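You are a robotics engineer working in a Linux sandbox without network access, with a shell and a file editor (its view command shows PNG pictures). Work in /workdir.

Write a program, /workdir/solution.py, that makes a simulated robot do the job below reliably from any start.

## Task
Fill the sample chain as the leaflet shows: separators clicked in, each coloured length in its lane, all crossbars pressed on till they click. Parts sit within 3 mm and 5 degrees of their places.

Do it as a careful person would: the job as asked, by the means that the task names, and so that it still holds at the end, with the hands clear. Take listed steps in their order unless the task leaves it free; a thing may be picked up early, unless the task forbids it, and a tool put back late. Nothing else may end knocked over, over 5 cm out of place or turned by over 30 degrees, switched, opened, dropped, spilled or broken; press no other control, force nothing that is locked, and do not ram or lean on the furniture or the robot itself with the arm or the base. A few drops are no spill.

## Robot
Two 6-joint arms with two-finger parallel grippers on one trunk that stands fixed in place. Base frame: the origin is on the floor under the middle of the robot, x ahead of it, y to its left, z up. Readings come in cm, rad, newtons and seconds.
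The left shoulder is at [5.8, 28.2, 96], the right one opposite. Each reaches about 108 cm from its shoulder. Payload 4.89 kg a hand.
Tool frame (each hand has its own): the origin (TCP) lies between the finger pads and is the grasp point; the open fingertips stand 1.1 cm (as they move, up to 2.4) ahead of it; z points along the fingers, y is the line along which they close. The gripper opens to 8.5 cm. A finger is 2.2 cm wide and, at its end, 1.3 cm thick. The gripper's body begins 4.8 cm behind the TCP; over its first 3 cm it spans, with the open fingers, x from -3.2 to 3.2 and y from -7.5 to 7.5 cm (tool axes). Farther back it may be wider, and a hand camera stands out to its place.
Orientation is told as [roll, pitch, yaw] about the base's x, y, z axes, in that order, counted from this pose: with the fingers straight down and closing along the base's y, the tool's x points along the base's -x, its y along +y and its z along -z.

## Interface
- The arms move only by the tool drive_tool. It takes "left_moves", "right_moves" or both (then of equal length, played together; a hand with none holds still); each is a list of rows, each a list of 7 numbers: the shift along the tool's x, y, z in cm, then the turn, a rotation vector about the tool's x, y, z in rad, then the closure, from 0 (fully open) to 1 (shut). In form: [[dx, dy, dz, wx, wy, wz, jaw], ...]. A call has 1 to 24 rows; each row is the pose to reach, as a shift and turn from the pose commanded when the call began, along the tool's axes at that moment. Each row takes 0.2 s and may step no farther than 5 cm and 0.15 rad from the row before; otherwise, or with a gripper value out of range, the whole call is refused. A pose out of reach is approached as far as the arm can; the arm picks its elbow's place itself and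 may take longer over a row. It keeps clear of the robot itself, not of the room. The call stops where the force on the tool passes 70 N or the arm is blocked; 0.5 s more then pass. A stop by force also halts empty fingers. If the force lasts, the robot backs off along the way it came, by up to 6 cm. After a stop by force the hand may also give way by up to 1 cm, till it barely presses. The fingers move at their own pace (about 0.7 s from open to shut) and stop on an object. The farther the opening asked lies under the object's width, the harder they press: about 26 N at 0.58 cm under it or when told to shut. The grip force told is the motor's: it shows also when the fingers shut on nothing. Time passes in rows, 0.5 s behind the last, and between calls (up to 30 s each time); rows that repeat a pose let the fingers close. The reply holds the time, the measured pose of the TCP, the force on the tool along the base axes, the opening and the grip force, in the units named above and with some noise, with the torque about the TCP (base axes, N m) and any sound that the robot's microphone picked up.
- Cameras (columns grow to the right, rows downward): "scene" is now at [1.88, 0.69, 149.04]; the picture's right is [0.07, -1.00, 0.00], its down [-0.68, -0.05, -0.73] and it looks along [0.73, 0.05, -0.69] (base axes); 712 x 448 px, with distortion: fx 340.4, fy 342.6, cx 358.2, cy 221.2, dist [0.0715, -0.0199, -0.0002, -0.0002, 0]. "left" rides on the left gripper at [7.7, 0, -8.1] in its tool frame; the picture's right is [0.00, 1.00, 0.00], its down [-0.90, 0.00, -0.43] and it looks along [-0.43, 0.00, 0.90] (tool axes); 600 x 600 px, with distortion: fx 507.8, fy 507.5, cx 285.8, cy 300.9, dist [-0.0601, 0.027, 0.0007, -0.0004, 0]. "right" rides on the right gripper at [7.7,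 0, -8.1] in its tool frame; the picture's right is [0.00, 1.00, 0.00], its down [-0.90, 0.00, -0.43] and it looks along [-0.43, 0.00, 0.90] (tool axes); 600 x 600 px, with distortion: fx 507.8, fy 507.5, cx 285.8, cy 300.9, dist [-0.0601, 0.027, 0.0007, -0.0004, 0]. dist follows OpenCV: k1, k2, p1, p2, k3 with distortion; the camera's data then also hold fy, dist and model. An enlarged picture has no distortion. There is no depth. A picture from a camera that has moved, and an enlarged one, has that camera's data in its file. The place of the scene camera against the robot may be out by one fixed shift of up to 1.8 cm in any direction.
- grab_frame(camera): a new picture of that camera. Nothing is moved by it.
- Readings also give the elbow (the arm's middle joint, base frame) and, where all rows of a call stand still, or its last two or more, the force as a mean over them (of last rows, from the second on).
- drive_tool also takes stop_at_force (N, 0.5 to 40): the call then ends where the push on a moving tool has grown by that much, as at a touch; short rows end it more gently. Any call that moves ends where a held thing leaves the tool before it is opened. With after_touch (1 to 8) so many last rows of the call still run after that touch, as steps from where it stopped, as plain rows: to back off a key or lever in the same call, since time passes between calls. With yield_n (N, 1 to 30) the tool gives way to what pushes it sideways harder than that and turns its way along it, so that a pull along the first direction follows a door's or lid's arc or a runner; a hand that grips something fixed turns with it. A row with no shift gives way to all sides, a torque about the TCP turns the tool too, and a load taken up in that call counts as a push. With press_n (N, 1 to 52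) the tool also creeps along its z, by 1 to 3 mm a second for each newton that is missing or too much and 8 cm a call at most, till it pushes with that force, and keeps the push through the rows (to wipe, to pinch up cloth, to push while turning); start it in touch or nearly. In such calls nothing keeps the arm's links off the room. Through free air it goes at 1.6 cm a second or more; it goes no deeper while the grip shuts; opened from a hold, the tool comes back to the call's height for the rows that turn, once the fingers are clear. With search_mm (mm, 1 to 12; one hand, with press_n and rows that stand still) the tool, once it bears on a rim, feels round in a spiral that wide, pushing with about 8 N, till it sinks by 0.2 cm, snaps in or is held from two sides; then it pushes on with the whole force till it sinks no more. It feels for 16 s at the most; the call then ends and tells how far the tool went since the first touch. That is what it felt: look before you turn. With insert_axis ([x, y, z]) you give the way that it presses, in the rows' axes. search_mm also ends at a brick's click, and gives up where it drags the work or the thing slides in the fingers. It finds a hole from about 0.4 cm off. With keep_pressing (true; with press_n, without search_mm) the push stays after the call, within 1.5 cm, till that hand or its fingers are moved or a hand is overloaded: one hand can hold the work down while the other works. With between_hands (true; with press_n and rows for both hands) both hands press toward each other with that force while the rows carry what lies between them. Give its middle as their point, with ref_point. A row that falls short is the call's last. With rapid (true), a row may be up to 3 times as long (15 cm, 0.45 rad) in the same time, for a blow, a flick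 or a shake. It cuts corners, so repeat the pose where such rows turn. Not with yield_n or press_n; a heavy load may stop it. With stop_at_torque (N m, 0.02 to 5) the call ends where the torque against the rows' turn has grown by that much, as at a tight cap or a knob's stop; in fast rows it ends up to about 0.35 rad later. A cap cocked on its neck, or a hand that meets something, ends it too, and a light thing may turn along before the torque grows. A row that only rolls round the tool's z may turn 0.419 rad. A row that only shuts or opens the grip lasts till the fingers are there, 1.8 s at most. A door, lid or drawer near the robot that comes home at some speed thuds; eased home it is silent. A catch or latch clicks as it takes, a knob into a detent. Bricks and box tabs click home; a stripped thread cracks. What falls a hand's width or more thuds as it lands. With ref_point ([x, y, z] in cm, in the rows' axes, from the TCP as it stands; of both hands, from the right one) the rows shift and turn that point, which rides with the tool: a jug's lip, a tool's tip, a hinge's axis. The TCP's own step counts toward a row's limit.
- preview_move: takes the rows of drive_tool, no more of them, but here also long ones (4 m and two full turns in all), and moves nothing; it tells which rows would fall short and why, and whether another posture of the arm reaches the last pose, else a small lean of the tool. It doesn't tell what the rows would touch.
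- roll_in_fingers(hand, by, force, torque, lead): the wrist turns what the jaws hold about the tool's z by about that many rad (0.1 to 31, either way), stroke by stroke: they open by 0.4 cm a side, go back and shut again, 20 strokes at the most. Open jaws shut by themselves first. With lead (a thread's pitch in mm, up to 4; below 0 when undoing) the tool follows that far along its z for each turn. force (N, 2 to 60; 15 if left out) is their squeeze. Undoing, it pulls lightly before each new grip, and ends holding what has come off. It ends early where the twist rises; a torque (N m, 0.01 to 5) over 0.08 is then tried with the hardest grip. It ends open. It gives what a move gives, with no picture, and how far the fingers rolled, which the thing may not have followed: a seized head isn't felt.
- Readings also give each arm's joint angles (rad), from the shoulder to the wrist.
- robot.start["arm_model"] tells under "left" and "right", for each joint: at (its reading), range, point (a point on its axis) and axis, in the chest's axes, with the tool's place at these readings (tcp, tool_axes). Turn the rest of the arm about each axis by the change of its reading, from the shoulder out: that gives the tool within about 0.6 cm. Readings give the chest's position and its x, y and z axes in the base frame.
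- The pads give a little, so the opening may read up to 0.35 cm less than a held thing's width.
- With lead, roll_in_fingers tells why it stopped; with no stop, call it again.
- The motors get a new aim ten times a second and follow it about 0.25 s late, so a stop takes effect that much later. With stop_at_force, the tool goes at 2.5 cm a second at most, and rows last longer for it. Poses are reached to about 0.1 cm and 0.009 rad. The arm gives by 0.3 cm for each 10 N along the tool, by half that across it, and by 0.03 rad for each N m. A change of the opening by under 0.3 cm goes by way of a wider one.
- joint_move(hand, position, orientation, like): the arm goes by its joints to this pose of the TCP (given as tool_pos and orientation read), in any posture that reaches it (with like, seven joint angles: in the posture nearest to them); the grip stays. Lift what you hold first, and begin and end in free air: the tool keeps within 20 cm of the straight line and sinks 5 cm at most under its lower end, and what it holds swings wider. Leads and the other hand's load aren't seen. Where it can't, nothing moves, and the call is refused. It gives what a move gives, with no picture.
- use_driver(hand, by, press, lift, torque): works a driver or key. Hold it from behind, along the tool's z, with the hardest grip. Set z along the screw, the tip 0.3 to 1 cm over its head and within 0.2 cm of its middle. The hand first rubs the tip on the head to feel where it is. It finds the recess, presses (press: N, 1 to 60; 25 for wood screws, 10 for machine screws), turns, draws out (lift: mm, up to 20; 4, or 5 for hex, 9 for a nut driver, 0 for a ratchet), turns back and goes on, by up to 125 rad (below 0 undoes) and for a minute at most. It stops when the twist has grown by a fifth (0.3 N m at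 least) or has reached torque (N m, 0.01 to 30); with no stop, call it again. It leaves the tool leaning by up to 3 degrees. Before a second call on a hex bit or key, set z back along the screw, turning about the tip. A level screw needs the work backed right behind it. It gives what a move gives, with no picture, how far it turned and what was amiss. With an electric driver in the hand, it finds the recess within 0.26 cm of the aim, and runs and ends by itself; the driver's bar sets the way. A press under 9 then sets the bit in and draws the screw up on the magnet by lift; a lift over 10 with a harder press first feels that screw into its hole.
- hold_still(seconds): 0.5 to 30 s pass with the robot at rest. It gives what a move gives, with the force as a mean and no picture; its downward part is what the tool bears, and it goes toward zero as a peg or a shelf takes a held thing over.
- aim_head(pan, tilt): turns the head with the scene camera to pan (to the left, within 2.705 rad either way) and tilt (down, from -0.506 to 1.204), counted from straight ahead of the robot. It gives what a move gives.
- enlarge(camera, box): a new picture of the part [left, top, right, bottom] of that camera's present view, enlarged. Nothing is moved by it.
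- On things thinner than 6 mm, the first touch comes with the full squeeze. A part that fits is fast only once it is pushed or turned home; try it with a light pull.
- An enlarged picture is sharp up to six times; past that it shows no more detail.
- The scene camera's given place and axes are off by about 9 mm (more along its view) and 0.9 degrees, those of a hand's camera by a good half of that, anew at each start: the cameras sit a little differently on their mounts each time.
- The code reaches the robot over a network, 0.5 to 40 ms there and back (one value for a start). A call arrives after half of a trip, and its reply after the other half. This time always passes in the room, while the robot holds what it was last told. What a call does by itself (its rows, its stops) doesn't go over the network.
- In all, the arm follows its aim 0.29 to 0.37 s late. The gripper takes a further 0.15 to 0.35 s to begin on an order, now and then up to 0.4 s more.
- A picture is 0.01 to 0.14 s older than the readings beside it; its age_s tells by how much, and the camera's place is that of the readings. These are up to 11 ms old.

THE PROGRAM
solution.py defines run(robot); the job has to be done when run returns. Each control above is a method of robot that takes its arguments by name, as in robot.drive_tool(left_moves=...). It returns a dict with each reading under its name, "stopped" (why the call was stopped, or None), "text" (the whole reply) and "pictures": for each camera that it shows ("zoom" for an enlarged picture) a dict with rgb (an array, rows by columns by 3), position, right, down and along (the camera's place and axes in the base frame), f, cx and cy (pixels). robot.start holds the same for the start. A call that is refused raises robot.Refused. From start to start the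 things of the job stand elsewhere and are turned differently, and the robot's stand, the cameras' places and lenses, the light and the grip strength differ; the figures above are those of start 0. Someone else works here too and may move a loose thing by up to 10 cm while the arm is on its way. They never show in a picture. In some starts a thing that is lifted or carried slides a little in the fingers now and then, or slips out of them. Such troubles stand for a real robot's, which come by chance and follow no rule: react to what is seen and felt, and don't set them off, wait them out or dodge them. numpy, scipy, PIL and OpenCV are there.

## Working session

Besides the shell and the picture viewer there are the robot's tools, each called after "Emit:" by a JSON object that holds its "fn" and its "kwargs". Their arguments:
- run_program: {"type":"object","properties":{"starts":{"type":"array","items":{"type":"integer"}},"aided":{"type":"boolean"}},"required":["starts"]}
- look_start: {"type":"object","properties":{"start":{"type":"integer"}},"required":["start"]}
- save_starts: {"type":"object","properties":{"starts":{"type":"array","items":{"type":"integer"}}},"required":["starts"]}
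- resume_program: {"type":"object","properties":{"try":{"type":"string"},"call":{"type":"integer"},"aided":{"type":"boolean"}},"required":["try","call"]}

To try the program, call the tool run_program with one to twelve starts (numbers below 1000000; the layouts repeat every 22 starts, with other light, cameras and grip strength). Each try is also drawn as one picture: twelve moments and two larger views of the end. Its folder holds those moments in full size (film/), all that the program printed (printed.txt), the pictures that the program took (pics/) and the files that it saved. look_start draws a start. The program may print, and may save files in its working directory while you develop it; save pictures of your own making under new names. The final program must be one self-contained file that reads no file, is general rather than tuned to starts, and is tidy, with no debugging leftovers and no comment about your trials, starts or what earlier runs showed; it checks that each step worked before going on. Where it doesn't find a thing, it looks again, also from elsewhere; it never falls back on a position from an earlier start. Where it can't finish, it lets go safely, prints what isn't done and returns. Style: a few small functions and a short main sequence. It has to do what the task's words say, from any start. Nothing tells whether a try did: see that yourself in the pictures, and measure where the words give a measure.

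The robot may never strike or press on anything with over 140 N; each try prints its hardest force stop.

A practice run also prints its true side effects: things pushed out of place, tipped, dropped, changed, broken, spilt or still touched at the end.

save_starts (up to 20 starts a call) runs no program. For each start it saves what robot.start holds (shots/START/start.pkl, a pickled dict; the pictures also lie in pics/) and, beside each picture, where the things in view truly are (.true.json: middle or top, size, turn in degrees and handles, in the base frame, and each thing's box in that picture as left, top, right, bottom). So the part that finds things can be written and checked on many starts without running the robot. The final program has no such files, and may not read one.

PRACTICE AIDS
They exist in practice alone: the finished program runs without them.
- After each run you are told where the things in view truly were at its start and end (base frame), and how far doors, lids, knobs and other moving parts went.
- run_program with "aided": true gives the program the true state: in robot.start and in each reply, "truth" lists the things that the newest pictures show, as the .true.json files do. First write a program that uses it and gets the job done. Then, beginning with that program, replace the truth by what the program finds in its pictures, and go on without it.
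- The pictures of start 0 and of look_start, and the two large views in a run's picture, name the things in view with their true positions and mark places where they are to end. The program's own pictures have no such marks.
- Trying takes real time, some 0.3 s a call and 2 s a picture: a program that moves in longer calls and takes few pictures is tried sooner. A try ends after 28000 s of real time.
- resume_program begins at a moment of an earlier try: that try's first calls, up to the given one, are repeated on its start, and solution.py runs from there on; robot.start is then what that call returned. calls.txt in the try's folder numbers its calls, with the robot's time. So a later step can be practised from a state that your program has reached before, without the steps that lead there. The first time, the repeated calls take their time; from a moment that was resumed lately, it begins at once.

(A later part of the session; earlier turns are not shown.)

```bash
cd /workdir && cat dev/src_v0/b_job.py; grep -n "def calibrate" -A42 dev/src_v0/*.py | head -120; grep -n "def camera_on" -A25 dev/src_v0/*.py; cat dev/dbg.py dev/mk.py dev/vant.py dev/vw.py
```

```text
class Job:
    def __init__(self, robot):
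        self.robot = robot
        guess = pose([78.0, 0.0, BENCH_HEIGHT])
        self.left, self.right = Arm(robot, "left", guess), Arm(robot, "right", guess)
        self.head = Eye(robot, "scene", guess)

    def park(self, arm):
        rest = inverse(arm.eye.chain) @ pose([48, 62 * arm.side, 104], FINGERS_DOWN)
        arm.move(rest)

    def overview(self, points=None):
        return self.head.picture(self.head_told, points)

    def find_chain(self):
        self.park(self.left)
        self.park(self.right)
        self.robot.aim_head(pan=0.0, tilt=0.76)
        view = self.head.picture()
        self.head_told = view.told
        view = self.overview(lattice([-20, 25], [-45, 45], [0]))
        score, offset = chain_offset(view, 27.0, span(-0.5, 0.5, 0.1))
        print("chain", score, (self.head.chain @ offset)[:3, 3], turn_of(offset))  # DEBUG
        self.left.eye.chain = self.right.eye.chain = self.head.chain = self.head.chain @ offset
dev/src_v0/a_core.py:301:def calibrate(arm):
dev/src_v0/a_core.py-302-    """Look at the chain's screws from all round, which gives the camera's mount and the chain's place."""
dev/src_v0/a_core.py-303-    doubts = np.array([5, 5, 2, 0.3]), np.array([0.8, 0.8, 0.8, 0.01, 0.01, 0.01])
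dev/src_v0/a_core.py-304-    views, seen = [], []
dev/src_v0/a_core.py-305-    for distance, heading, slant in ((36, 1.6, 0.1), (30, 2.5, -0.35), (29, 1.6, 0.6), (33, 0, 0.55),
dev/src_v0/a_core.py-306-                                     (30, -1.5, 0.65), (31, -1.0, 0.2)):
dev/src_v0/a_core.py-307-        tools = (arm.camera_on(2 * Z + unit(arm.base * [1, 1, 0]) * back, distance, arm.side * heading, slant)
dev/src_v0/a_core.py-308-                 for back in range(0, 16))
dev/src_v0/a_core.py-309-        tool = next((t for t in tools if arm.reaches(t)), None)
dev/src_v0/a_core.py-310-        if tool is None or arm.move(tool, tool):
dev/src_v0/a_core.py-311-            continue
dev/src_v0/a_core.py-312-        views.append(arm.look())
dev/src_v0/a_core.py-313-        score, offset = chain_offset(views[-1], 3.0 if seen else 6.0, [0.0] if seen else span(-0.15, 0.15, 0.05))
dev/src_v0/a_core.py-314-        if not seen:
dev/src_v0/a_core.py-315-            arm.eye.chain, offset = arm.eye.chain @ offset, np.eye(4)
dev/src_v0/a_core.py-316-        seen += sightings(views[-1], offset, 0.8)
dev/src_v0/a_core.py-317-        if seen:
dev/src_v0/a_core.py-318-            adjust(arm.eye, seen, *doubts)
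dev/src_v0/a_core.py-319-    for reach in (0.4, 0.2):
dev/src_v0/a_core.py-320-        seen = [item for view in views for item in sightings(view, np.eye(4), reach)]
dev/src_v0/a_core.py-321-        if len(seen) < 14:
dev/src_v0/a_core.py-322-            raise Failed("the chain's screws were not found")
dev/src_v0/a_core.py-323-        misses = adjust(arm.eye, seen, *doubts)
dev/src_v0/a_core.py-324-    print(arm.name, len(seen), np.median(misses), misses.max(), arm.eye.mount[:3, 3], turn_of(arm.eye.mount), arm.eye.chain[:3, 3], turn_of(arm.eye.chain))  # DEBUG
dev/src_v0/a_core.py-325-    if np.median(misses) > 0.08:
dev/src_v0/a_core.py-326-        raise Failed("the hand camera could not be calibrated")
dev/src_v0/a_core.py:231:    def camera_on(self, target, distance, heading, slant):
dev/src_v0/a_core.py-232-        """The tool pose whose camera faces the target along the heading, slanted from straight down."""
dev/src_v0/a_core.py-233-        axes = turn(Z * heading) @ turn(Y * (CAMERA_LEAN - slant)) @ FINGERS_DOWN
dev/src_v0/a_core.py-234-        along = axes @ turn(-Y * CAMERA_LEAN) @ Z
dev/src_v0/a_core.py-235-        return pose(target - distance * along - axes @ CAMERA_AT, axes)
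dev/src_v0/a_core.py-236-
dev/src_v0/a_core.py-237-    def look(self, points=None):
dev/src_v0/a_core.py-238-        camera = pose(CAMERA_AT, turn(-Y * CAMERA_LEAN) @ turn(Z * np.pi / 2))
dev/src_v0/a_core.py-239-        return self.eye.picture(self.eye.chain @ self.pose @ camera, points)
dev/src_v0/a_core.py-240-
dev/src_v0/a_core.py-241-
dev/src_v0/a_core.py-242-# ---------------------------------------------------------------- the chain
dev/src_v0/a_core.py-243-
dev/src_v0/a_core.py-244-def chain_offset(view, reach, angles):
dev/src_v0/a_core.py-245-    """The shift and turn on the bench that lay the chain's black ladder on the picture."""
dev/src_v0/a_core.py-246-    walls = lattice([-5.4, 5.4], span(-14, 14, 1.4), [2.0, 3.2, 4.3])
dev/src_v0/a_core.py-247-    rungs = lattice(span(-4, 4, 1), LINKS, [FLOOR_Z])
dev/src_v0/a_core.py-248-    gaps = lattice(span(-2, 4, 1), [-14, -8.4, -2.8, 2.8, 8.4, 14], [1.0])
dev/src_v0/a_core.py-249-    around = np.vstack([lattice([-9.5, 11], span(-15, 15, 1.5), [0]), lattice(span(-6, 6, 1.5), [-18, 18], [1])])
dev/src_v0/a_core.py-250-    dark = cv2.GaussianBlur(view.darkness(), (0, 0), 0.25 * float(view.scale(np.zeros(3))))
dev/src_v0/a_core.py-251-    best = np.zeros(3)
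dev/src_v0/a_core.py-252-    for spacing, width, turns in ((max(0.4, reach / 30), reach, angles), (0.2, 1.0, span(-0.04, 0.04, 0.02))):
dev/src_v0/a_core.py-253-        shifts = best * [1, 1, 0] + lattice(span(-width, width, spacing), span(-width, width, spacing), [0])
dev/src_v0/a_core.py-254-        tried = []
dev/src_v0/a_core.py-255-        for angle in best[2] + np.asarray(turns):
dev/src_v0/a_core.py-256-            score = sum(weight * view.sample(dark, shifts[:, None] + part @ turn(Z * angle).T, 0.3).mean(1)


import pickle
np.set_printoptions(precision=3, suppress=True, linewidth=170)
KNOWN={'stopped','text','time','truth','pictures','chest position','chest axes','head pan, tilt','arm_model'}|{h+'_'+k for h in('left','right') for k in('tool_pos','orientation','wrist_force','wrist_torque','grip_width','grip_force','joint angles','elbow')}
def show(arm,tag=''):
    st=arm.reply; p=arm.pose
    print(tag,'t',st['time'],arm.name[0],p[:3,3],'z',p[:3,2],'F',arm.reading('wrist_force'),'T',arm.reading('wrist_torque'),'w',arm.reading('grip_width'),'g',arm.reading('grip_force'),{k:v for k,v in st.items() if k not in KNOWN and 'joints allow' not in k and 'mean force' not in k and 'stopped' not in k} or '',(st['stopped'] or '')[:60])
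def truth(robot,arm,name,cam='scene'):
    out=[]
    for t in robot.grab_frame(camera=cam)['truth']:
        if name in t['name'] and 'stand' not in t['name']:
            c=apply(inverse(arm.eye.chain),t['centre']); c[2]=t['centre'][2]-74
            out.append((c,t['yaw'],t['tilt']))
    return out

import builtins
_log=open('log.txt','w')
def print(*a): builtins.print(*a,file=_log,flush=True)
def trace():
    d=Arm.drive
    def drive(self,poses,**o):
        r=d(self,poses,**o); show(self,'   .%d yaw%.3f'%(len(poses),np.arctan2(self.pose[1,1],self.pose[0,1]))); return r
    Arm.drive=drive
def tr(robot,arm,cam='scene'):
    T=robot.grab_frame(camera=cam)['truth']
    return [(t['name'],apply(inverse(arm.eye.chain),t['centre'])*[1,1,0]+Z*(t['centre'][2]-74),t['yaw'],t['tilt']) for t in T]
def dump(T,key=''):
    print('   T',' | '.join(f"{n[:5]} {c[0]:.1f} {c[1]:.1f} {c[2]:.1f} y{y:.0f} t{t:.0f}" for n,c,y,t in sorted(T,key=lambda t:(t[0],t[1][1])) if key in n))
import sys,pickle,glob
# mk.py exp.py [calrun]
src=''.join(open(f).read() for f in sorted(glob.glob('/workdir/src/*.py')) if 'z_main' not in f)+open('/workdir/dev/dbg.py').read()
if len(sys.argv)>2:
    cal=pickle.load(open(f'/workdir/runs/{sys.argv[2]}/cal.pkl','rb'))
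    import json
    lens={c:json.load(open(f'/workdir/runs/{sys.argv[2]}/pics/000_{c}.json')) for c in('left','right','scene')}
    src+=f'''
CAL={ {k:[m.tolist() for m in v] for k,v in cal.items()} !r}
LENS={lens!r}
def resumed(robot):
    robot.start['pictures']={{c:dict(l,rgb=np.zeros((448,712,3) if c=='scene' else (600,600,3),np.uint8)) for c,l in LENS.items()}}
    robot.start.update(robot.hold_still(seconds=0.5)|{{'pictures':robot.start['pictures']}})
    job=Job(robot)
    for a in (job.left,job.right):
        a.eye.chain,a.eye.mount=map(np.array,CAL[a.name])
        a.jaw=1. if a.reading('grip_force')>5 else float(np.clip(1-a.reading('grip_width')/8.5,0,1))
    job.head.chain=job.left.eye.chain
    if 'scene' in CAL: job.head.chain,job.head.mount,job.head_told=map(np.array,CAL['scene'])
    return job
'''
open('/workdir/solution.py','w').write(src+open(sys.argv[1]).read())
def vantage(arm, target, sight, distance):
    best=None
    now=arm.pose
    for slant in span(0,.9,.15):
      for az in span(0,6.02,.262):
        along=turn(Z*az)@turn(-Y*slant)@-Z
        for roll in span(0,5.76,.524):
            axes=axes_from(along,turn(Z*roll)@Y)@turn(Y*CAMERA_LEAN)
            if axes[2,2]>-.65: continue
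            tool=pose(target-distance*along-axes@CAMERA_AT,axes)
            cost=8*np.linalg.norm(along-sight)+(1+axes[2,2])*3+.2*np.linalg.norm(axes-now[:3,:3])
            if (best is None or cost<best[0]) and tool[2,3]>9.5 and apply(arm.eye.chain,target-distance*along)[0]<104 and arm.reaches(tool): best=cost,tool
        if slant==0: break
import pickle,glob,sys,types,time
exec(compile(''.join(open(f).read() for f in sorted(glob.glob('/workdir/src/*.py')) if 'z_main' not in f),'src','exec'))
np.set_printoptions(precision=3, suppress=True, linewidth=170)
class E_(Eye):
    def __init__(s,n,c,m): s.name,s.chain,s.mount,s.tint=n,c,m,np.ones(3,np.float32)
class Lazy(dict):
    def __getitem__(s,k):
        v=dict.__getitem__(s,k)
        if callable(v): v=s[k]=v()
        return v
def mkview(d,eye,own=()):
    v=View(d,eye,own); v.rgb=d['rgb']; return v
def load(run,head=True):
    log,cal=pickle.load(open(f'/workdir/runs/{run}/views.pkl','rb'))
    eyes={n:E_(n,*v[:2]) for n,v in cal.items()}
    raw={tag:(d,cam) for tag,d,cam in log}
    eyes['scene']=E_('scene',eyes['left'].chain,np.eye(4))
    for tag in ('o_cab','bar1_2','green_0'):
        d,cam=raw[tag]; eyes[cam].balance(View(d,eyes[cam]))
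    if head:
        v=View(raw['o_chain'][0],eyes['scene']); eyes['scene'].chain=eyes['scene'].chain@chain_offset(v,5,[-.03,0,.03])[1]
        eyes['scene'].miss=calibrate_head(v,eyes['left'].chain)
    out=Lazy()
    for tag,(d,cam) in raw.items():
        out[tag]=(lambda d=d,cam=cam:mkview(d,eyes[cam])) if isinstance(d,dict) else (d,cam)
    return out,eyes
def sheet(ims,cols,size=None,out='/workdir/tmp/v.png'):
    ims=[np.uint8(np.clip(i*255,0,255)) if i.dtype!=np.uint8 else i for i in ims]
    if size: ims=[cv2.resize(i,None,fx=size/i.shape[1],fy=size/i.shape[1],interpolation=cv2.INTER_AREA if size<i.shape[1] else cv2.INTER_CUBIC) for i in ims]
    h=max(i.shape[0] for i in ims); w=max(i.shape[1] for i in ims); W=np.zeros((h*((len(ims)+cols-1)//cols),w*cols,3),np.uint8)
    for k,i in enumerate(ims): W[k//cols*h:k//cols*h+i.shape[0],k%cols*w:k%cols*w+i.shape[1]]=i if i.ndim==3 else i[...,None]
    cv2.imwrite(out,W[:,:,::-1])
def lab(im,t):
    im=im.copy(); cv2.putText(im,t,(3,18),0,.7,(255,0,0),2); return im
def ortho(v,frame,xs,ys,z,grid=1):
    im=v.sample(v.rgb,apply(frame,plane(xs,ys,z))).copy()
    for i,x in enumerate(xs):
        if abs(x/grid-round(x/grid))<1e-6: im[i,:8 if round(x)%5 else 20]=(255,0,0); im[i,-8 if round(x)%5 else -20:]=(255,0,0)
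    for j,y in enumerate(ys):
        if abs(y/grid-round(y/grid))<1e-6: im[:8 if round(y)%5 else 20,j]=(255,0,0); im[-8 if round(y)%5 else -20:,j]=(255,0,0)
    return im
def fr(t,eye,z0=True):
    c=apply(inverse(eye.chain),t['centre']); c[2]=0 if z0 else t['centre'][2]-74
    return slide(c)@spin(Z,np.radians(t['yaw']))
def draw(v,things,im=None):
    im=v.rgb.copy() if im is None else im
    for t in things:
        p,_,_=outline(t.kind,apply(inverse(t.at),v.pose[:3,3]))
        for u in v.project(apply(t.at,p)):
            if abs(u).max()<5000: cv2.circle(im,tuple(int(round(c*8)) for c in u),9,(255,0,255),-1,cv2.LINE_AA,3)
    return im
RUNS=[f'011_start{s}' for s in (0,2,3,4,7,8,12,13,14,15,18,19)]
```

```bash
cd /workdir && cat dev/e8.py; cat dev/e11.py dev/e10.py; cat tmp/tr.py; python3 tmp/tr.py 2>&1 | head -60
```

```text
def vantage(arm, target, sight, distance):
    best=None
    now=arm.pose
    for slant in span(0,.9,.15):
      for az in span(0,6.02,.262):
        along=turn(Z*az)@turn(-Y*slant)@-Z
        for roll in span(0,5.76,.524):
            axes=axes_from(along,turn(Z*roll)@Y)@turn(Y*CAMERA_LEAN)
            if axes[2,2]>-.65: continue
            tool=pose(target-distance*along-axes@CAMERA_AT,axes)
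            cost=8*np.linalg.norm(along-sight)+(1+axes[2,2])*3+.2*np.linalg.norm(axes-now[:3,:3])
            if (best is None or cost<best[0]) and tool[2,3]>9.5 and apply(arm.eye.chain,target-distance*along)[0]<104 and arm.reaches(tool): best=cost,tool
        if slant==0: break
def tr(robot,arm,cam='scene'):
    T=robot.grab_frame(camera=cam)['truth']
    return [(t['name'],apply(inverse(arm.eye.chain),t['centre'])*[1,1,0]+Z*(t['centre'][2]-74),t['yaw'],t['tilt']) for t in T]
def dump(T,key=''):
    print('   T',' | '.join(f"{n[:5]} {c[0]:.1f} {c[1]:.1f} {c[2]:.1f} y{y:.0f} t{t:.0f}" for n,c,y,t in sorted(T,key=lambda t:(t[0],t[1][1])) if key in n))
def run(robot):
    job=Job(robot); job.find_chain(); a=job.right; log=[]
    def keep(v,tag): log.append((tag,dict(rgb=v.rgb,f=v.f,cx=v.centre[0],cy=v.centre[1],position=v.told[:3,3],right=v.told[:3,0],down=v.told[:3,1],along=v.told[:3,2]),v.eye.name))
    def save(): pickle.dump((log,{a.name:(a.eye.chain,a.eye.mount) for a in (job.left,job.right)}),open('views.pkl','wb'))
    for tag,p in (('o_chain',lattice([-9,9],[-20,20],[0,5])),('o_bars',lattice([-20,33],[-58,0],[0])),('o_cab',lattice([-8,33],[-32,32],[0])),('o_stand',lattice([-15,20],[15,48],[0]))): keep(job.overview(p),tag)
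    T=tr(robot,a); dump(T); log.append(('truth',robot.grab_frame(camera='scene')['truth'],''))
    calibrate(a)
    for k,(n,c,yaw,tilt) in enumerate(t for t in T if t[0]=='crossbar'):
        w=turn(Z*np.radians(yaw))@X
        for j,s in enumerate((unit(w*.8-Z),unit(-w*.8-Z),-Z)):
            t=vantage(a,c,s,25)
            if t is None: continue
            a.move(shifted(t,Z*3),t,t); keep(a.look(c+lattice([-6,6],[-6,6],[0])),f'bar{k}_{j}')
    job.park(a); dump(tr(robot,a)); a=job.left; calibrate(a); 
    pickle.dump({a.name:(a.eye.chain,a.eye.mount) for a in (job.left,job.right)},open('cal.pkl','wb'))
    T=tr(robot,a); dump(T)
    c=np.mean([t[1] for t in T if t[0]=='separator'],0)
    for j,s in enumerate((-Z,unit(X*.7-Z))):
        t=vantage(a,c,s,26); a.move(t,t); keep(a.look(c+lattice([-8,8],[-8,8],[0])),f'stand_{j}')
    save()
    slots=[np.array([x,y,0]) for y in (5.6,-5.6) for x in (0,2.6,-2.6)]
    blocked=any('sample' in t[0] and abs(t[1][0])<5 for t in T)
    seps=[t for t in tr(robot,a,'left') if t[0]=='separator']
    def grasp(c,yaw,up):
        for tl in (0,.2,-.2,.4,-.4,.6,-.6):
          for f in (0,np.pi):
            ax=turn(Z*(yaw+f))@turn(Y*tl)@FINGERS_DOWN
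            yield pose(c-up*ax[:,2],ax)
    if not blocked:
      for k,((n,c,yaw,tilt),slot) in enumerate(zip(seps,slots)):
        yaw=np.radians(yaw+90); yaw=(yaw+np.pi/2)%np.pi-np.pi/2
        p=pose([c[0],c[1],3.9],turn(Z*yaw)); q=pose(slot+Z*4.3)
        g=next(g for g in grasp(p[:3,3]-Z*1.1,yaw,1.9) if a.reaches(g) and a.reaches(q@inverse(p)@g)); grip=inverse(p)@g
        a.jaw=1-3.2/8.5; a.move(shifted(g,Z*10),shifted(g,Z*5),shifted(g,Z*5)); keep(a.look(c+lattice([-4,4],[-4,4],[0])),f'sep{k}_hover'); dump(tr(robot,a,'left'),'separator')
        if a.move(shifted(g,Z*2.5)) or a.move(g,stop_at_force=6): show(a,'BLOCKED')
        a.jaw=1.; a.move(a.pose,a.pose,a.pose); show(a,'shut')
        grip=inverse(p)@a.pose; grip[1,3]=0; t=q@grip
        a.move(shifted(g,Z*2),shifted(g,Z*7),shifted(t,Z*7),shifted(t,Z*3)); show(a,'carried')
        if a.reading('grip_width')<1.5: print('LOST'); dump(tr(robot,a)); a.jaw=0; a.move(shifted(a.pose,Z*12)); keep(a.look(),'lost'); continue
        keep(a.look(apply(a.pose@inverse(grip),lattice([-2,2],[-3,3],[-4,0]))),f'sep{k}_held'); log.append((f'sep{k}_tool',a.pose,grip)); dump([x for x in tr(robot,a,'left') if x[1][2]>4],'separator')
        a.move(shifted(t,Z*.9)); a.settle(shifted(t,Z*.9))
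        a.drive([a.pose]*4,press_n=14,search_mm=4,insert_axis=(a.pose[:3,:3].T@-Z).tolist()); show(a,'search'); print(a.reply['text'][:300].replace('\n',' / ')); print('   rel',(a.pose@inverse(grip))[:3,3]-q[:3,3])
        a.jaw=1-3.2/8.5; a.move(a.pose,a.pose); a.move(shifted(t,Z*8))
    T=tr(robot,a); dump(T)
    for name,x,r in (('green',3.9,.6),('orange',-3.9,.8),('grey',1.3,.7),('blue',-1.3,.6)):
        a.jaw=0
        c=next((t for t in T if name in t[0]),None)
        if c is None: continue
        n,c,yaw,tilt=c; u=turn(Z*np.radians(yaw))@X
        for j,e in enumerate((9,-9)):
            t=vantage(a,c+e*u,-Z,28)
            if t is not None: a.move(t,t); keep(a.look(),f'{name}_{j}')
        if blocked: continue
        yaw=(np.radians(yaw))%np.pi
        p=pose(c,turn(Z*yaw)); q=pose([x,0,5.6],turn(Z*np.pi/2))
        gs=[p@pose(axes=turn(X*tl)@turn(Z*f)@FINGERS_DOWN)@pose([0,0,-1.9]) for tl in (0,.39,-.39) for f in (0,np.pi)]
        g=next((g for g in gs if a.reaches(g) and a.reaches(q@inverse(p)@g)),None)
        if g is None: print('no grip',name); continue
        t=q@inverse(p)@g; up=g@pose([0,0,-5]); a.jaw=1-(2*r+1)/8.5
        a.move(up,up); keep(a.look(),f'{name}_hover'); dump(tr(robot,a,'left'),'sample')
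        if a.move(g,stop_at_force=6): show(a,'BLOCKED')
        a.jaw=1.; a.move(a.pose,a.pose,a.pose); show(a,'shut')
        a.move(shifted(g,Z*6),shifted(t,Z*2.5),t); show(a,'carried'); dump(tr(robot,a,'left'),name)
        a.jaw=1-(2*r+1)/8.5; a.move(a.pose,a.pose); a.move(shifted(t,Z*10))
    job.park(a); dump(tr(robot,a)); keep(job.overview(lattice([-9,9],[-20,20],[0,5])),'o_end'); save()
def run(robot):
    job=resumed(robot); a=job.right; l=job.left
    l.move(shifted(l.pose,Z*5)); job.park(l)
    def grip_at(off,tl,flip,depth=.62,turned=0):
        ax=turn(X*turned)@turn(Y*tl)@turn(Z*flip)@FINGERS_DOWN
        back=2.42+(1.1*abs(np.sin(tl))-depth+.3)/np.cos(tl)
        return pose(np.array([off,0,-.3])-back*ax[:,2],ax)
    def pick(c,yaw,grip):
        b=inverse(a.eye.chain)@pose([*c,73.87+1.3],turn(Z*np.radians((yaw+180)%180-90))); g=b@grip; print('posture',a.posture(g))
        a.jaw=1-3.0/8.5; a.move(shifted(g,Z*12),shifted(g,Z*1.5)); a.move(g,stop_at_force=6); a.settle(g); a.jaw=1.; a.move(a.pose,a.pose,a.pose); show(a,'shut')
        grip=inverse(b)@a.pose; grip[1,3]=0; a.move(shifted(g,Z*8)); return grip
    def seat(a,grip,link,off,F=20):
        t=pose([off[0],link+off[1],5.0])@grip
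        a.move(shifted(t,Z*6),shifted(t,Z*2)); a.look(); a.move(shifted(t,Z*1.0)); a.settle(shifted(t,Z*1.0))
        a.drive([a.pose]*4,press_n=F,search_mm=4,insert_axis=(a.pose[:3,:3].T@-Z).tolist()); show(a,'search'); print('  rel',(a.pose@inverse(grip))[:3,3]-[0,link,5],a.reply['stopped'])
        a.jaw=1-3.0/8.5; a.move(a.pose,a.pose); a.move(shifted(t,Z*8)); a.look()
        print([t for t in truth(robot,a,'crossbar',a.name) if abs(t[0][1]-link)<2])
    seat(a,pick((64.2,-35.8),16,grip_at(0,0,0)),-11.2,(0,.25))
    seat(a,pick((64.6,-22.4),-148,grip_at(0,0,0)),-5.6,(.35,0))
    seat(a,pick((85.0,-41.6),-97,grip_at(0,-.55,0)),0,(.1,.1))
    grip=pick((98.7,-33.7),-20,grip_at(-3.2,-.6,0))
    B=pose([-3,-12,15],np.column_stack([-Z,-X,-Y])*[1,1,1]); 
    if np.linalg.det(B[:3,:3])<0: B[:3,1]*=-1
    G=B@grip; print('giver',G,a.posture(G))
    a.move(shifted(G,Z*3-Y*10),G); a.settle(G); show(a,'offer'); B=a.pose@inverse(grip)
    Rs=[B@grip_at(0.3,-.45,f,.9,np.pi) for f in (0,np.pi)]; print([l.posture(R) for R in Rs])
    R=min(Rs,key=lambda R:abs(l.posture(R)[1])); l.jaw=1-3.6/8.5
    l.move(R@pose([0,0,-18])+0,R@pose([0,0,-7])); show(l,'near'); l.look(); a.look(); robot.enlarge(camera='scene',box=[270,150,510,300])
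    l.move(R@pose([0,0,-2.5])); show(l,'nearer'); l.move(R,stop_at_force=6); show(l,'at'); l.settle(R); l.jaw=1.; l.move(l.pose,l.pose,l.pose); show(l,'shut'); print(l.reply['text']); robot.enlarge(camera='scene',box=[270,150,510,300])
    grip=inverse(B)@l.pose; grip[1,3]=0
    a.reply=l.reply; a.jaw=1-3.6/8.5; a.move(a.pose,a.pose); a.move(a.pose@pose([0,0,-6])); show(a,'gone'); job.park(a); l.reply=a.reply; l.look(); show(l,'holding')
    for f in (0,np.pi):
        t=pose([0,11.2,8],turn(Z*f)@turn(X*np.pi))@grip; print(l.posture(t),t[:3,2])
        if t[0,2]>0: break
    l.move(shifted(t,Z*5),t); show(l,'over'); l.look(); print(truth(robot,l,'crossbar','left'))
def run(robot):
    job=resumed(robot); a=job.left; b=job.right
    a.move(shifted(a.pose,Z*5)); name='green'; r=.6
    def cab(): 
        n,c,yaw,tilt=next(t for t in tr(robot,a,'left' if a.pose[2,3]<14 else 'scene') if name in t[0]); print('   cable',c,yaw,tilt); return pose(c,turn(Z*(np.radians(yaw)%np.pi-np.pi/2)))
    job.park(a); p=cab()
    for k in range(15):
        g=p@pose([0,0,2.05],turn(Z*np.pi/2)@FINGERS_DOWN); t=pose([0,0,5.4])@inverse(p)@g
        a.jaw=1-2.2/8.5; a.move(shifted(g,Z*7),shifted(g,Z*1)); a.move(g); a.jaw=1. if k%3<2 else 1-.95/8.5; a.move(a.pose,a.pose,a.pose)
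        a.move(shifted(g,Z*5),shifted(t,Z*.5)); a.settle(t); 
        if k%3==1: a.jaw=1-1.1/8.5; a.move(a.pose,a.pose,a.pose)
        show(a,'mode%d'%(k%3)); cab(); a.jaw=1-1.8/8.5; a.move(a.pose,a.pose); a.move(shifted(t,Z*3)); p=cab()
    a.jaw=1.
    for F,dx in ((2,.3),(2,-.3),(5,.3),(5,-.3),(5,.3),(5,-.45),(9,.3),(9,-.3),(9,.45)):
        c=p[:3,3]; print('want',F,dx)
        g=pose([c[0]-dx/2,0,1.6+2*r+2.42],FINGERS_DOWN)
        a.move(shifted(g,Z*4),shifted(g,Z*.6)); a.move(shifted(g,-Z*.4),pace=.1,stop_at_force=2)
        n=shifted(a.pose,-Z*F*.03); m=shifted(n,[2*dx,0,0]); a.move(n,n,m,m,pace=.15); show(a,'moved'); a.move(shifted(a.pose,Z*1),shifted(a.pose,Z*5),pace=1); p=cab()
import json,glob,pickle
for s in range(20):
    T={}
    for f in glob.glob(f'shots/{s}/pics/*.true.json'):
        d=json.load(open(f))
        for t in d['things']: T[(t['name'],tuple(t['centre']))]=t
    st=pickle.load(open(f'shots/{s}/start.pkl','rb'))
    print('==',s,st['left_tool_pos'],st['right_tool_pos'],st['chest position'],'f',st['pictures']['scene']['f'],st['pictures']['left']['f'],st['pictures']['right']['f'],st['pictures']['scene']['position'])
    print('  cab',[ (k[0][:4],*t['centre'],t['yaw'],t['tilt']) for k,t in sorted(T.items()) if 'sample' in k[0]])
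    print('  bar',[ (*t['centre'],t['yaw'],t['tilt']) for k,t in sorted(T.items()) if k[0]=='crossbar'])
    print('  oth',[ (k[0],*t['centre'],t['yaw'],t['size']) for k,t in sorted(T.items()) if k[0] not in('crossbar','separator') and 'sample' not in k[0]], sum(k[0]=='separator' for k in T))
== 0 [58.37, 27.69, 106.36] [54.25, -14.04, 109.58] [0.0, -0.01, 96.01] f 340.4 507.8 507.8 [  1.88   0.69 149.04]
  cab [('blue', 102.2, 5.1, 76.0, -81.0, 0), ('gree', 91.6, 3.4, 76.0, -81.0, 0), ('grey', 98.7, 4.5, 76.1, -81.0, 0), ('oran', 93.2, 15.4, 76.2, -79.0, 0)]
  bar [(72.5, -27.4, 75.4, 19.0, 9), (78.2, -8.1, 75.6, -2.0, 0), (80.7, -27.0, 75.7, 33.0, 0), (88.7, -25.7, 75.7, 27.0, 0), (102.4, -27.1, 74.6, -120.0, 0)]
  oth [('separator stand', 77.8, 33.2, 74.6, -120.0, [11.0, 14.0, 1.2])] 6
== 1 [62.7, 27.59, 108.84] [66.05, -22.14, 100.47] [0.0, -0.0, 96.02] f 325.7 507.8 507.8 [  1.89  -0.81 149.07]
  cab [('blue', 97.5, -3.1, 76.0, -104.0, 0), ('gree', 87.0, -0.5, 76.0, -104.0, 0), ('grey', 94.0, -2.2, 76.1, -104.0, 0), ('oran', 90.5, -1.3, 76.2, -104.0, 0)]
  bar [(64.2, -33.8, 74.6, -1.0, 0), (78.7, -32.5, 75.7, -34.0, 13), (84.7, -37.1, 75.7, 166.0, 0), (95.0, -25.0, 74.6, -61.0, 0), (95.3, -42.0, 75.7, 162.0, 0)]
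  oth [('crossbar stand', 86.1, -37.4, 74.9, -98.0, [10.0, 22.4, 1.8])] 6
== 2 [62.39, 34.81, 102.2] [60.88, -19.38, 100.54] [0.0, 0.02, 96.01] f 362.2 507.8 507.8 [  1.69   0.45 148.72]
  cab [('blue', 96.1, 11.2, 76.0, -91.0, 0), ('gree', 85.3, 11.3, 76.0, -91.0, 0), ('grey', 92.5, 11.2, 76.1, -91.0, 0), ('oran', 72.2, 0.0, 76.4, 93.0, 0)]
  bar [(64.1, -15.3, 74.9, 176.0, 66), (76.0, -29.3, 75.7, 170.0, 0), (88.5, -37.5, 74.6, 135.0, 180), (88.5, -22.8, 75.5, -19.0, 10), (102.2, -23.9, 74.6, 110.0, 0)]
  oth [('separator stand', 75.2, 32.5, 74.6, -86.0, [11.0, 14.0, 1.2])] 6
== 3 [60.38, 33.45, 104.96] [54.25, -14.06, 103.09] [0.01, 0.01, 96.0] f 343.6 507.8 507.8 [  1.85   0.39 148.95]
  cab [('blue', 103.6, 14.5, 76.0, -99.0, 0), ('gree', 93.0, 16.1, 76.0, -99.0, 0), ('grey', 100.1, 15.1, 76.1, -99.0, 0), ('oran', 96.5, 15.6, 76.2, -99.0, 0)]
  bar [(69.9, -37.3, 74.6, -153.0, 180), (74.2, -14.7, 74.8, -101.0, 19), (81.0, -35.9, 75.2, 155.0, 7), (88.6, -21.0, 75.4, 155.0, 11), (105.8, -10.5, 74.6, 3.0, 0)]
  oth [('separator stand', 75.5, 37.1, 74.6, -99.0, [11.0, 14.0, 1.2])] 6
== 4 [59.57, 30.02, 103.6] [64.32, -15.52, 105.12] [0.0, -0.0, 96.0] f 263.8 507.8 507.8 [  1.64   0.66 148.65]
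  cab [('blue', 95.4, 7.6, 76.0, -89.0, 0), ('gree', 84.6, 7.4, 76.0, -89.0, 0), ('grey', 100.8, -0.4, 74.7, -91.0, 0), ('oran', 88.2, 7.5, 76.2, -89.0, 0)]
  bar [(64.4, -25.8, 74.6, -25.0, 0), (67.6, -13.6, 75.2, 107.0, 6), (81.9, -37.2, 74.6, 149.0, 0), (88.1, -18.2, 74.6, -110.0, 0), (97.4, -34.4, 74.6, 150.0, 0)]
  oth [('separator stand', 72.0, 38.7, 74.6, -87.0, [11.0, 14.0, 1.2])] 6
== 5 [59.2, 19.24, 100.95] [58.61, -25.43, 105.87] [-0.01, -0.01, 96.01] f 323.6 507.8 507.8 [  1.9   -1.46 149.2 ]
  cab [('blue', 98.7, -5.3, 76.0, -93.0, 0), ('gree', 87.9, -4.8, 76.0, -93.0, 0), ('grey', 95.1, -5.2, 76.1, -93.0, 0), ('oran', 91.5, -2.4, 76.2, -93.0, 0)]
  bar [(63.7, -32.7, 74.6, 11.0, 0), (71.0, -13.4, 75.6, -13.0, 0), (73.1, -43.3, 75.5, 144.0, 12), (84.0, -37.4, 75.7, 5.0, 0), (93.7, -33.0, 74.6, 34.0, 0)]
  oth [('separator stand', 79.3, 21.8, 74.6, -105.0, [11.0, 14.0, 1.2])] 6
== 6 [52.82, 18.74, 106.7] [58.51, -35.21, 109.31] [-0.0, 0.01, 96.01] f 320.6 507.8 507.8 [  1.83  -1.99 149.21]
  cab [('blue', 102.6, -11.6, 76.0, -86.0, 0), ('gree', 91.8, -12.3, 76.0, -86.0, 0), ('grey', 99.0, -11.8, 76.1, -86.0, 0), ('oran', 95.4, -12.1, 76.2, -86.0, 0)]
  bar [(72.2, -30.4, 75.2, 133.0, 6), (77.9, -45.8, 75.7, 175.0, 13), (79.8, -22.8, 75.6, 0.0, 0), (83.4, -38.5, 75.7, 179.0, 0), (103.7, -43.6, 74.6, 19.0, 0)]
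  oth [('crossbar stand', 85.6, -41.8, 74.9, -89.0, [10.0, 22.4, 1.8])] 6
== 7 [57.7, 45.35, 102.74] [55.47, -7.85, 105.02] [-0.01, -0.01, 95.99] f 352.7 507.8 507.8 [  1.46   1.77 148.59]
  cab [('blue', 100.0, 13.5, 76.0, -91.0, 0), ('gree', 89.2, 13.7, 76.0, -91.0, 0), ('grey', 96.4, 13.6, 76.1, -91.0, 0), ('oran', 92.8, 13.6, 76.2, -91.0, 0)]
  bar [(61.5, -6.4, 74.6, -5.0, 180), (74.4, -4.5, 75.2, -108.0, 6), (81.9, -23.1, 75.7, 177.0, 12), (95.8, -10.7, 74.6, -151.0, 0), (102.3, -20.2, 74.6, -92.0, 0)]
  oth [('separator stand', 75.1, 48.6, 74.6, -56.0, [11.0, 14.0, 1.2])] 6
== 8 [59.81, 32.04, 102.09] [58.78, -19.58, 103.15] [0.01, 0.0, 95.99] f 303.5 507.8 507.8 [  2.52  -2.71 150.92]
  cab [('blue', 97.3, -0.2, 76.0, -104.0, 0), ('gree', 86.8, 2.3, 76.0, -104.0, 0), ('grey', 93.8, 0.6, 76.1, -104.0, 0), ('oran', 90.3, 1.5, 76.2, -104.0, 0)]
  bar [(65.8, -24.8, 74.9, 91.0, 3), (71.9, -30.1, 75.1, -102.0, 0), (86.1, -41.7, 74.6, -113.0, 0), (87.5, -29.9, 75.7, -1.0, 0), (98.0, -25.8, 74.6, -126.0, 0)]
  oth [('separator stand', 73.4, 33.6, 74.6, -103.0, [11.0, 14.0, 1.2])] 6
== 9 [60.44, 52.23, 109.52] [61.37, -11.95, 106.99] [-0.0, 0.01, 95.99] f 349.3 507.8 507.8 [  1.74  -0.23 148.78]
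  cab [('blue', 97.7, 19.0, 76.0, -97.0, 0), ('gree', 87.0, 20.3, 76.0, -97.0, 0), ('grey', 94.2, 19.4, 76.1, -97.0, 0), ('oran', 90.6, 19.8, 76.2, -97.0, 0)]
  bar [(67.1, -12.4, 74.6, -119.0, 0), (69.9, -25.2, 75.7, -13.0, 0), (76.5, -3.4, 75.6, -174.0, 0), (94.7, -30.3, 74.6, -155.0, 0), (94.7, -10.7, 74.6, 74.0, 0)]
  oth [('crossbar stand', 74.5, -25.4, 74.9, -101.0, [10.0, 22.4, 1.8])] 6
== 10 [51.83, 21.33, 103.67] [64.77, -21.18, 100.95] [0.0, 0.0, 95.99] f 274.1 507.8 507.8 [  2.31  -1.78 150.04]
  cab [('blue', 98.1, 3.2, 76.0, -87.0, 0), ('gree', 87.3, 2.6, 76.0, -87.0, 0), ('grey', 94.5, 3.0, 76.1, -87.0, 0), ('oran', 73.8, -0.2, 76.4, 76.0, 0)]
  bar [(64.5, -10.0, 75.2, 168.0, 6), (64.7, -37.1, 74.6, -143.0, 0), (66.7, -26.5, 74.6, -91.0, 180), (84.5, -35.0, 75.7, 0.0, 0), (104.0, -34.0, 74.6, -108.0, 0)]
  oth [('crossbar stand', 80.0, -35.0, 74.9, -90.0, [10.0, 22.4, 1.8])] 6
== 11 [67.28, 38.44, 101.35] [56.94, -17.66, 106.15] [-0.01, -0.01, 96.0] f 328.3 507.8 507.8 [  1.87  -0.88 149.04]
  cab [('blue', 96.5, -2.6, 76.0, -98.0, 0), ('gree', 85.8, -1.2, 76.0, -98.0, 0), ('grey', 93.0, -2.2, 76.1, -98.0, 0), ('oran', 71.3, -7.4, 76.4, -92.0, 0)]
  bar [(63.5, -27.5, 74.6, -178.0, 0), (75.3, -39.5, 75.2, 39.0, 7), (80.9, -31.0, 75.7, 3.0, 0), (88.4, -28.0, 75.7, 150.0, 1), (99.7, -27.0, 74.6, -53.0, 0)]
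  oth [('separator stand', 82.1, 32.7, 74.6, -65.0, [11.0, 14.0, 1.2])] 6
== 12 [51.53, 22.04, 108.66] [65.73, -29.22, 104.84] [0.01, 0.01, 95.99] f 347.2 507.8 507.8 [  2.53   0.16 150.17]
  cab [('blue', 96.2, -7.6, 76.0, -101.0, 0), ('gree', 85.6, -5.5, 76.0, -101.0, 0), ('grey', 92.7, -6.9, 76.1, -101.0, 0), ('oran', 89.2, -6.2, 76.2, -101.0, 0)]
  bar [(68.5, -36.5, 75.7, 8.0, 0), (70.6, -26.2, 74.6, 90.0, 180), (74.4, -42.4, 75.6, -155.0, 12), (83.6, -48.4, 74.6, 149.0, 0), (93.3, -37.7, 74.9, 51.0, 3)]
  oth [('crossbar stand', 78.9, -37.5, 74.9, -81.0, [10.0, 22.4, 1.8])] 6
== 13 [44.34, 41.45, 103.49] [56.01, -2.3, 104.92] [0.01, -0.01, 96.0] f 267.1 507.8 507.8 [  1.93   1.38 149.24]
  cab [('blue', 103.2, 21.4, 76.0, -83.0, 0), ('gree', 92.4, 20.2, 76.0, -83.0, 0), ('grey', 99.6, 21.0, 76.1, -83.0, 0), ('oran', 96.0, 20.6, 76.2, -83.0, 0)]
  bar [(71.8, -18.8, 74.6, 169.0, 0), (73.4, -7.9, 74.9, 61.0, 177), (86.8, -16.1, 75.7, -8.0, 0), (99.1, -16.8, 75.7, 169.0, 0), (100.4, -1.6, 74.6, -111.0, 0)]
  oth [('separator stand', 77.8, 46.4, 74.6, -98.0, [11.0, 14.0, 1.2])] 6
== 14 [49.17, 37.59, 101.99] [54.62, -12.6, 103.55] [0.01, 0.01, 96.0] f 304.3 507.8 507.8 [  1.8    0.5  148.88]
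  cab [('blue', 101.3, 12.0, 76.0, -96.0, 0), ('gree', 90.6, 13.2, 76.0, -96.0, 0), ('grey', 97.7, 12.4, 76.1, -96.0, 0), ('oran', 94.2, 12.8, 76.2, -96.0, 0)]
  bar [(67.6, -4.5, 74.6, -13.0, 0), (74.5, -34.8, 74.6, 115.0, 180), (76.5, -21.9, 75.7, -35.0, 15), (84.9, -22.5, 75.7, 6.0, 0), (100.2, -28.1, 74.9, -133.0, 66)]
  oth [('crossbar stand', 84.6, -25.0, 74.9, -84.0, [10.0, 22.4, 1.8])] 6
```

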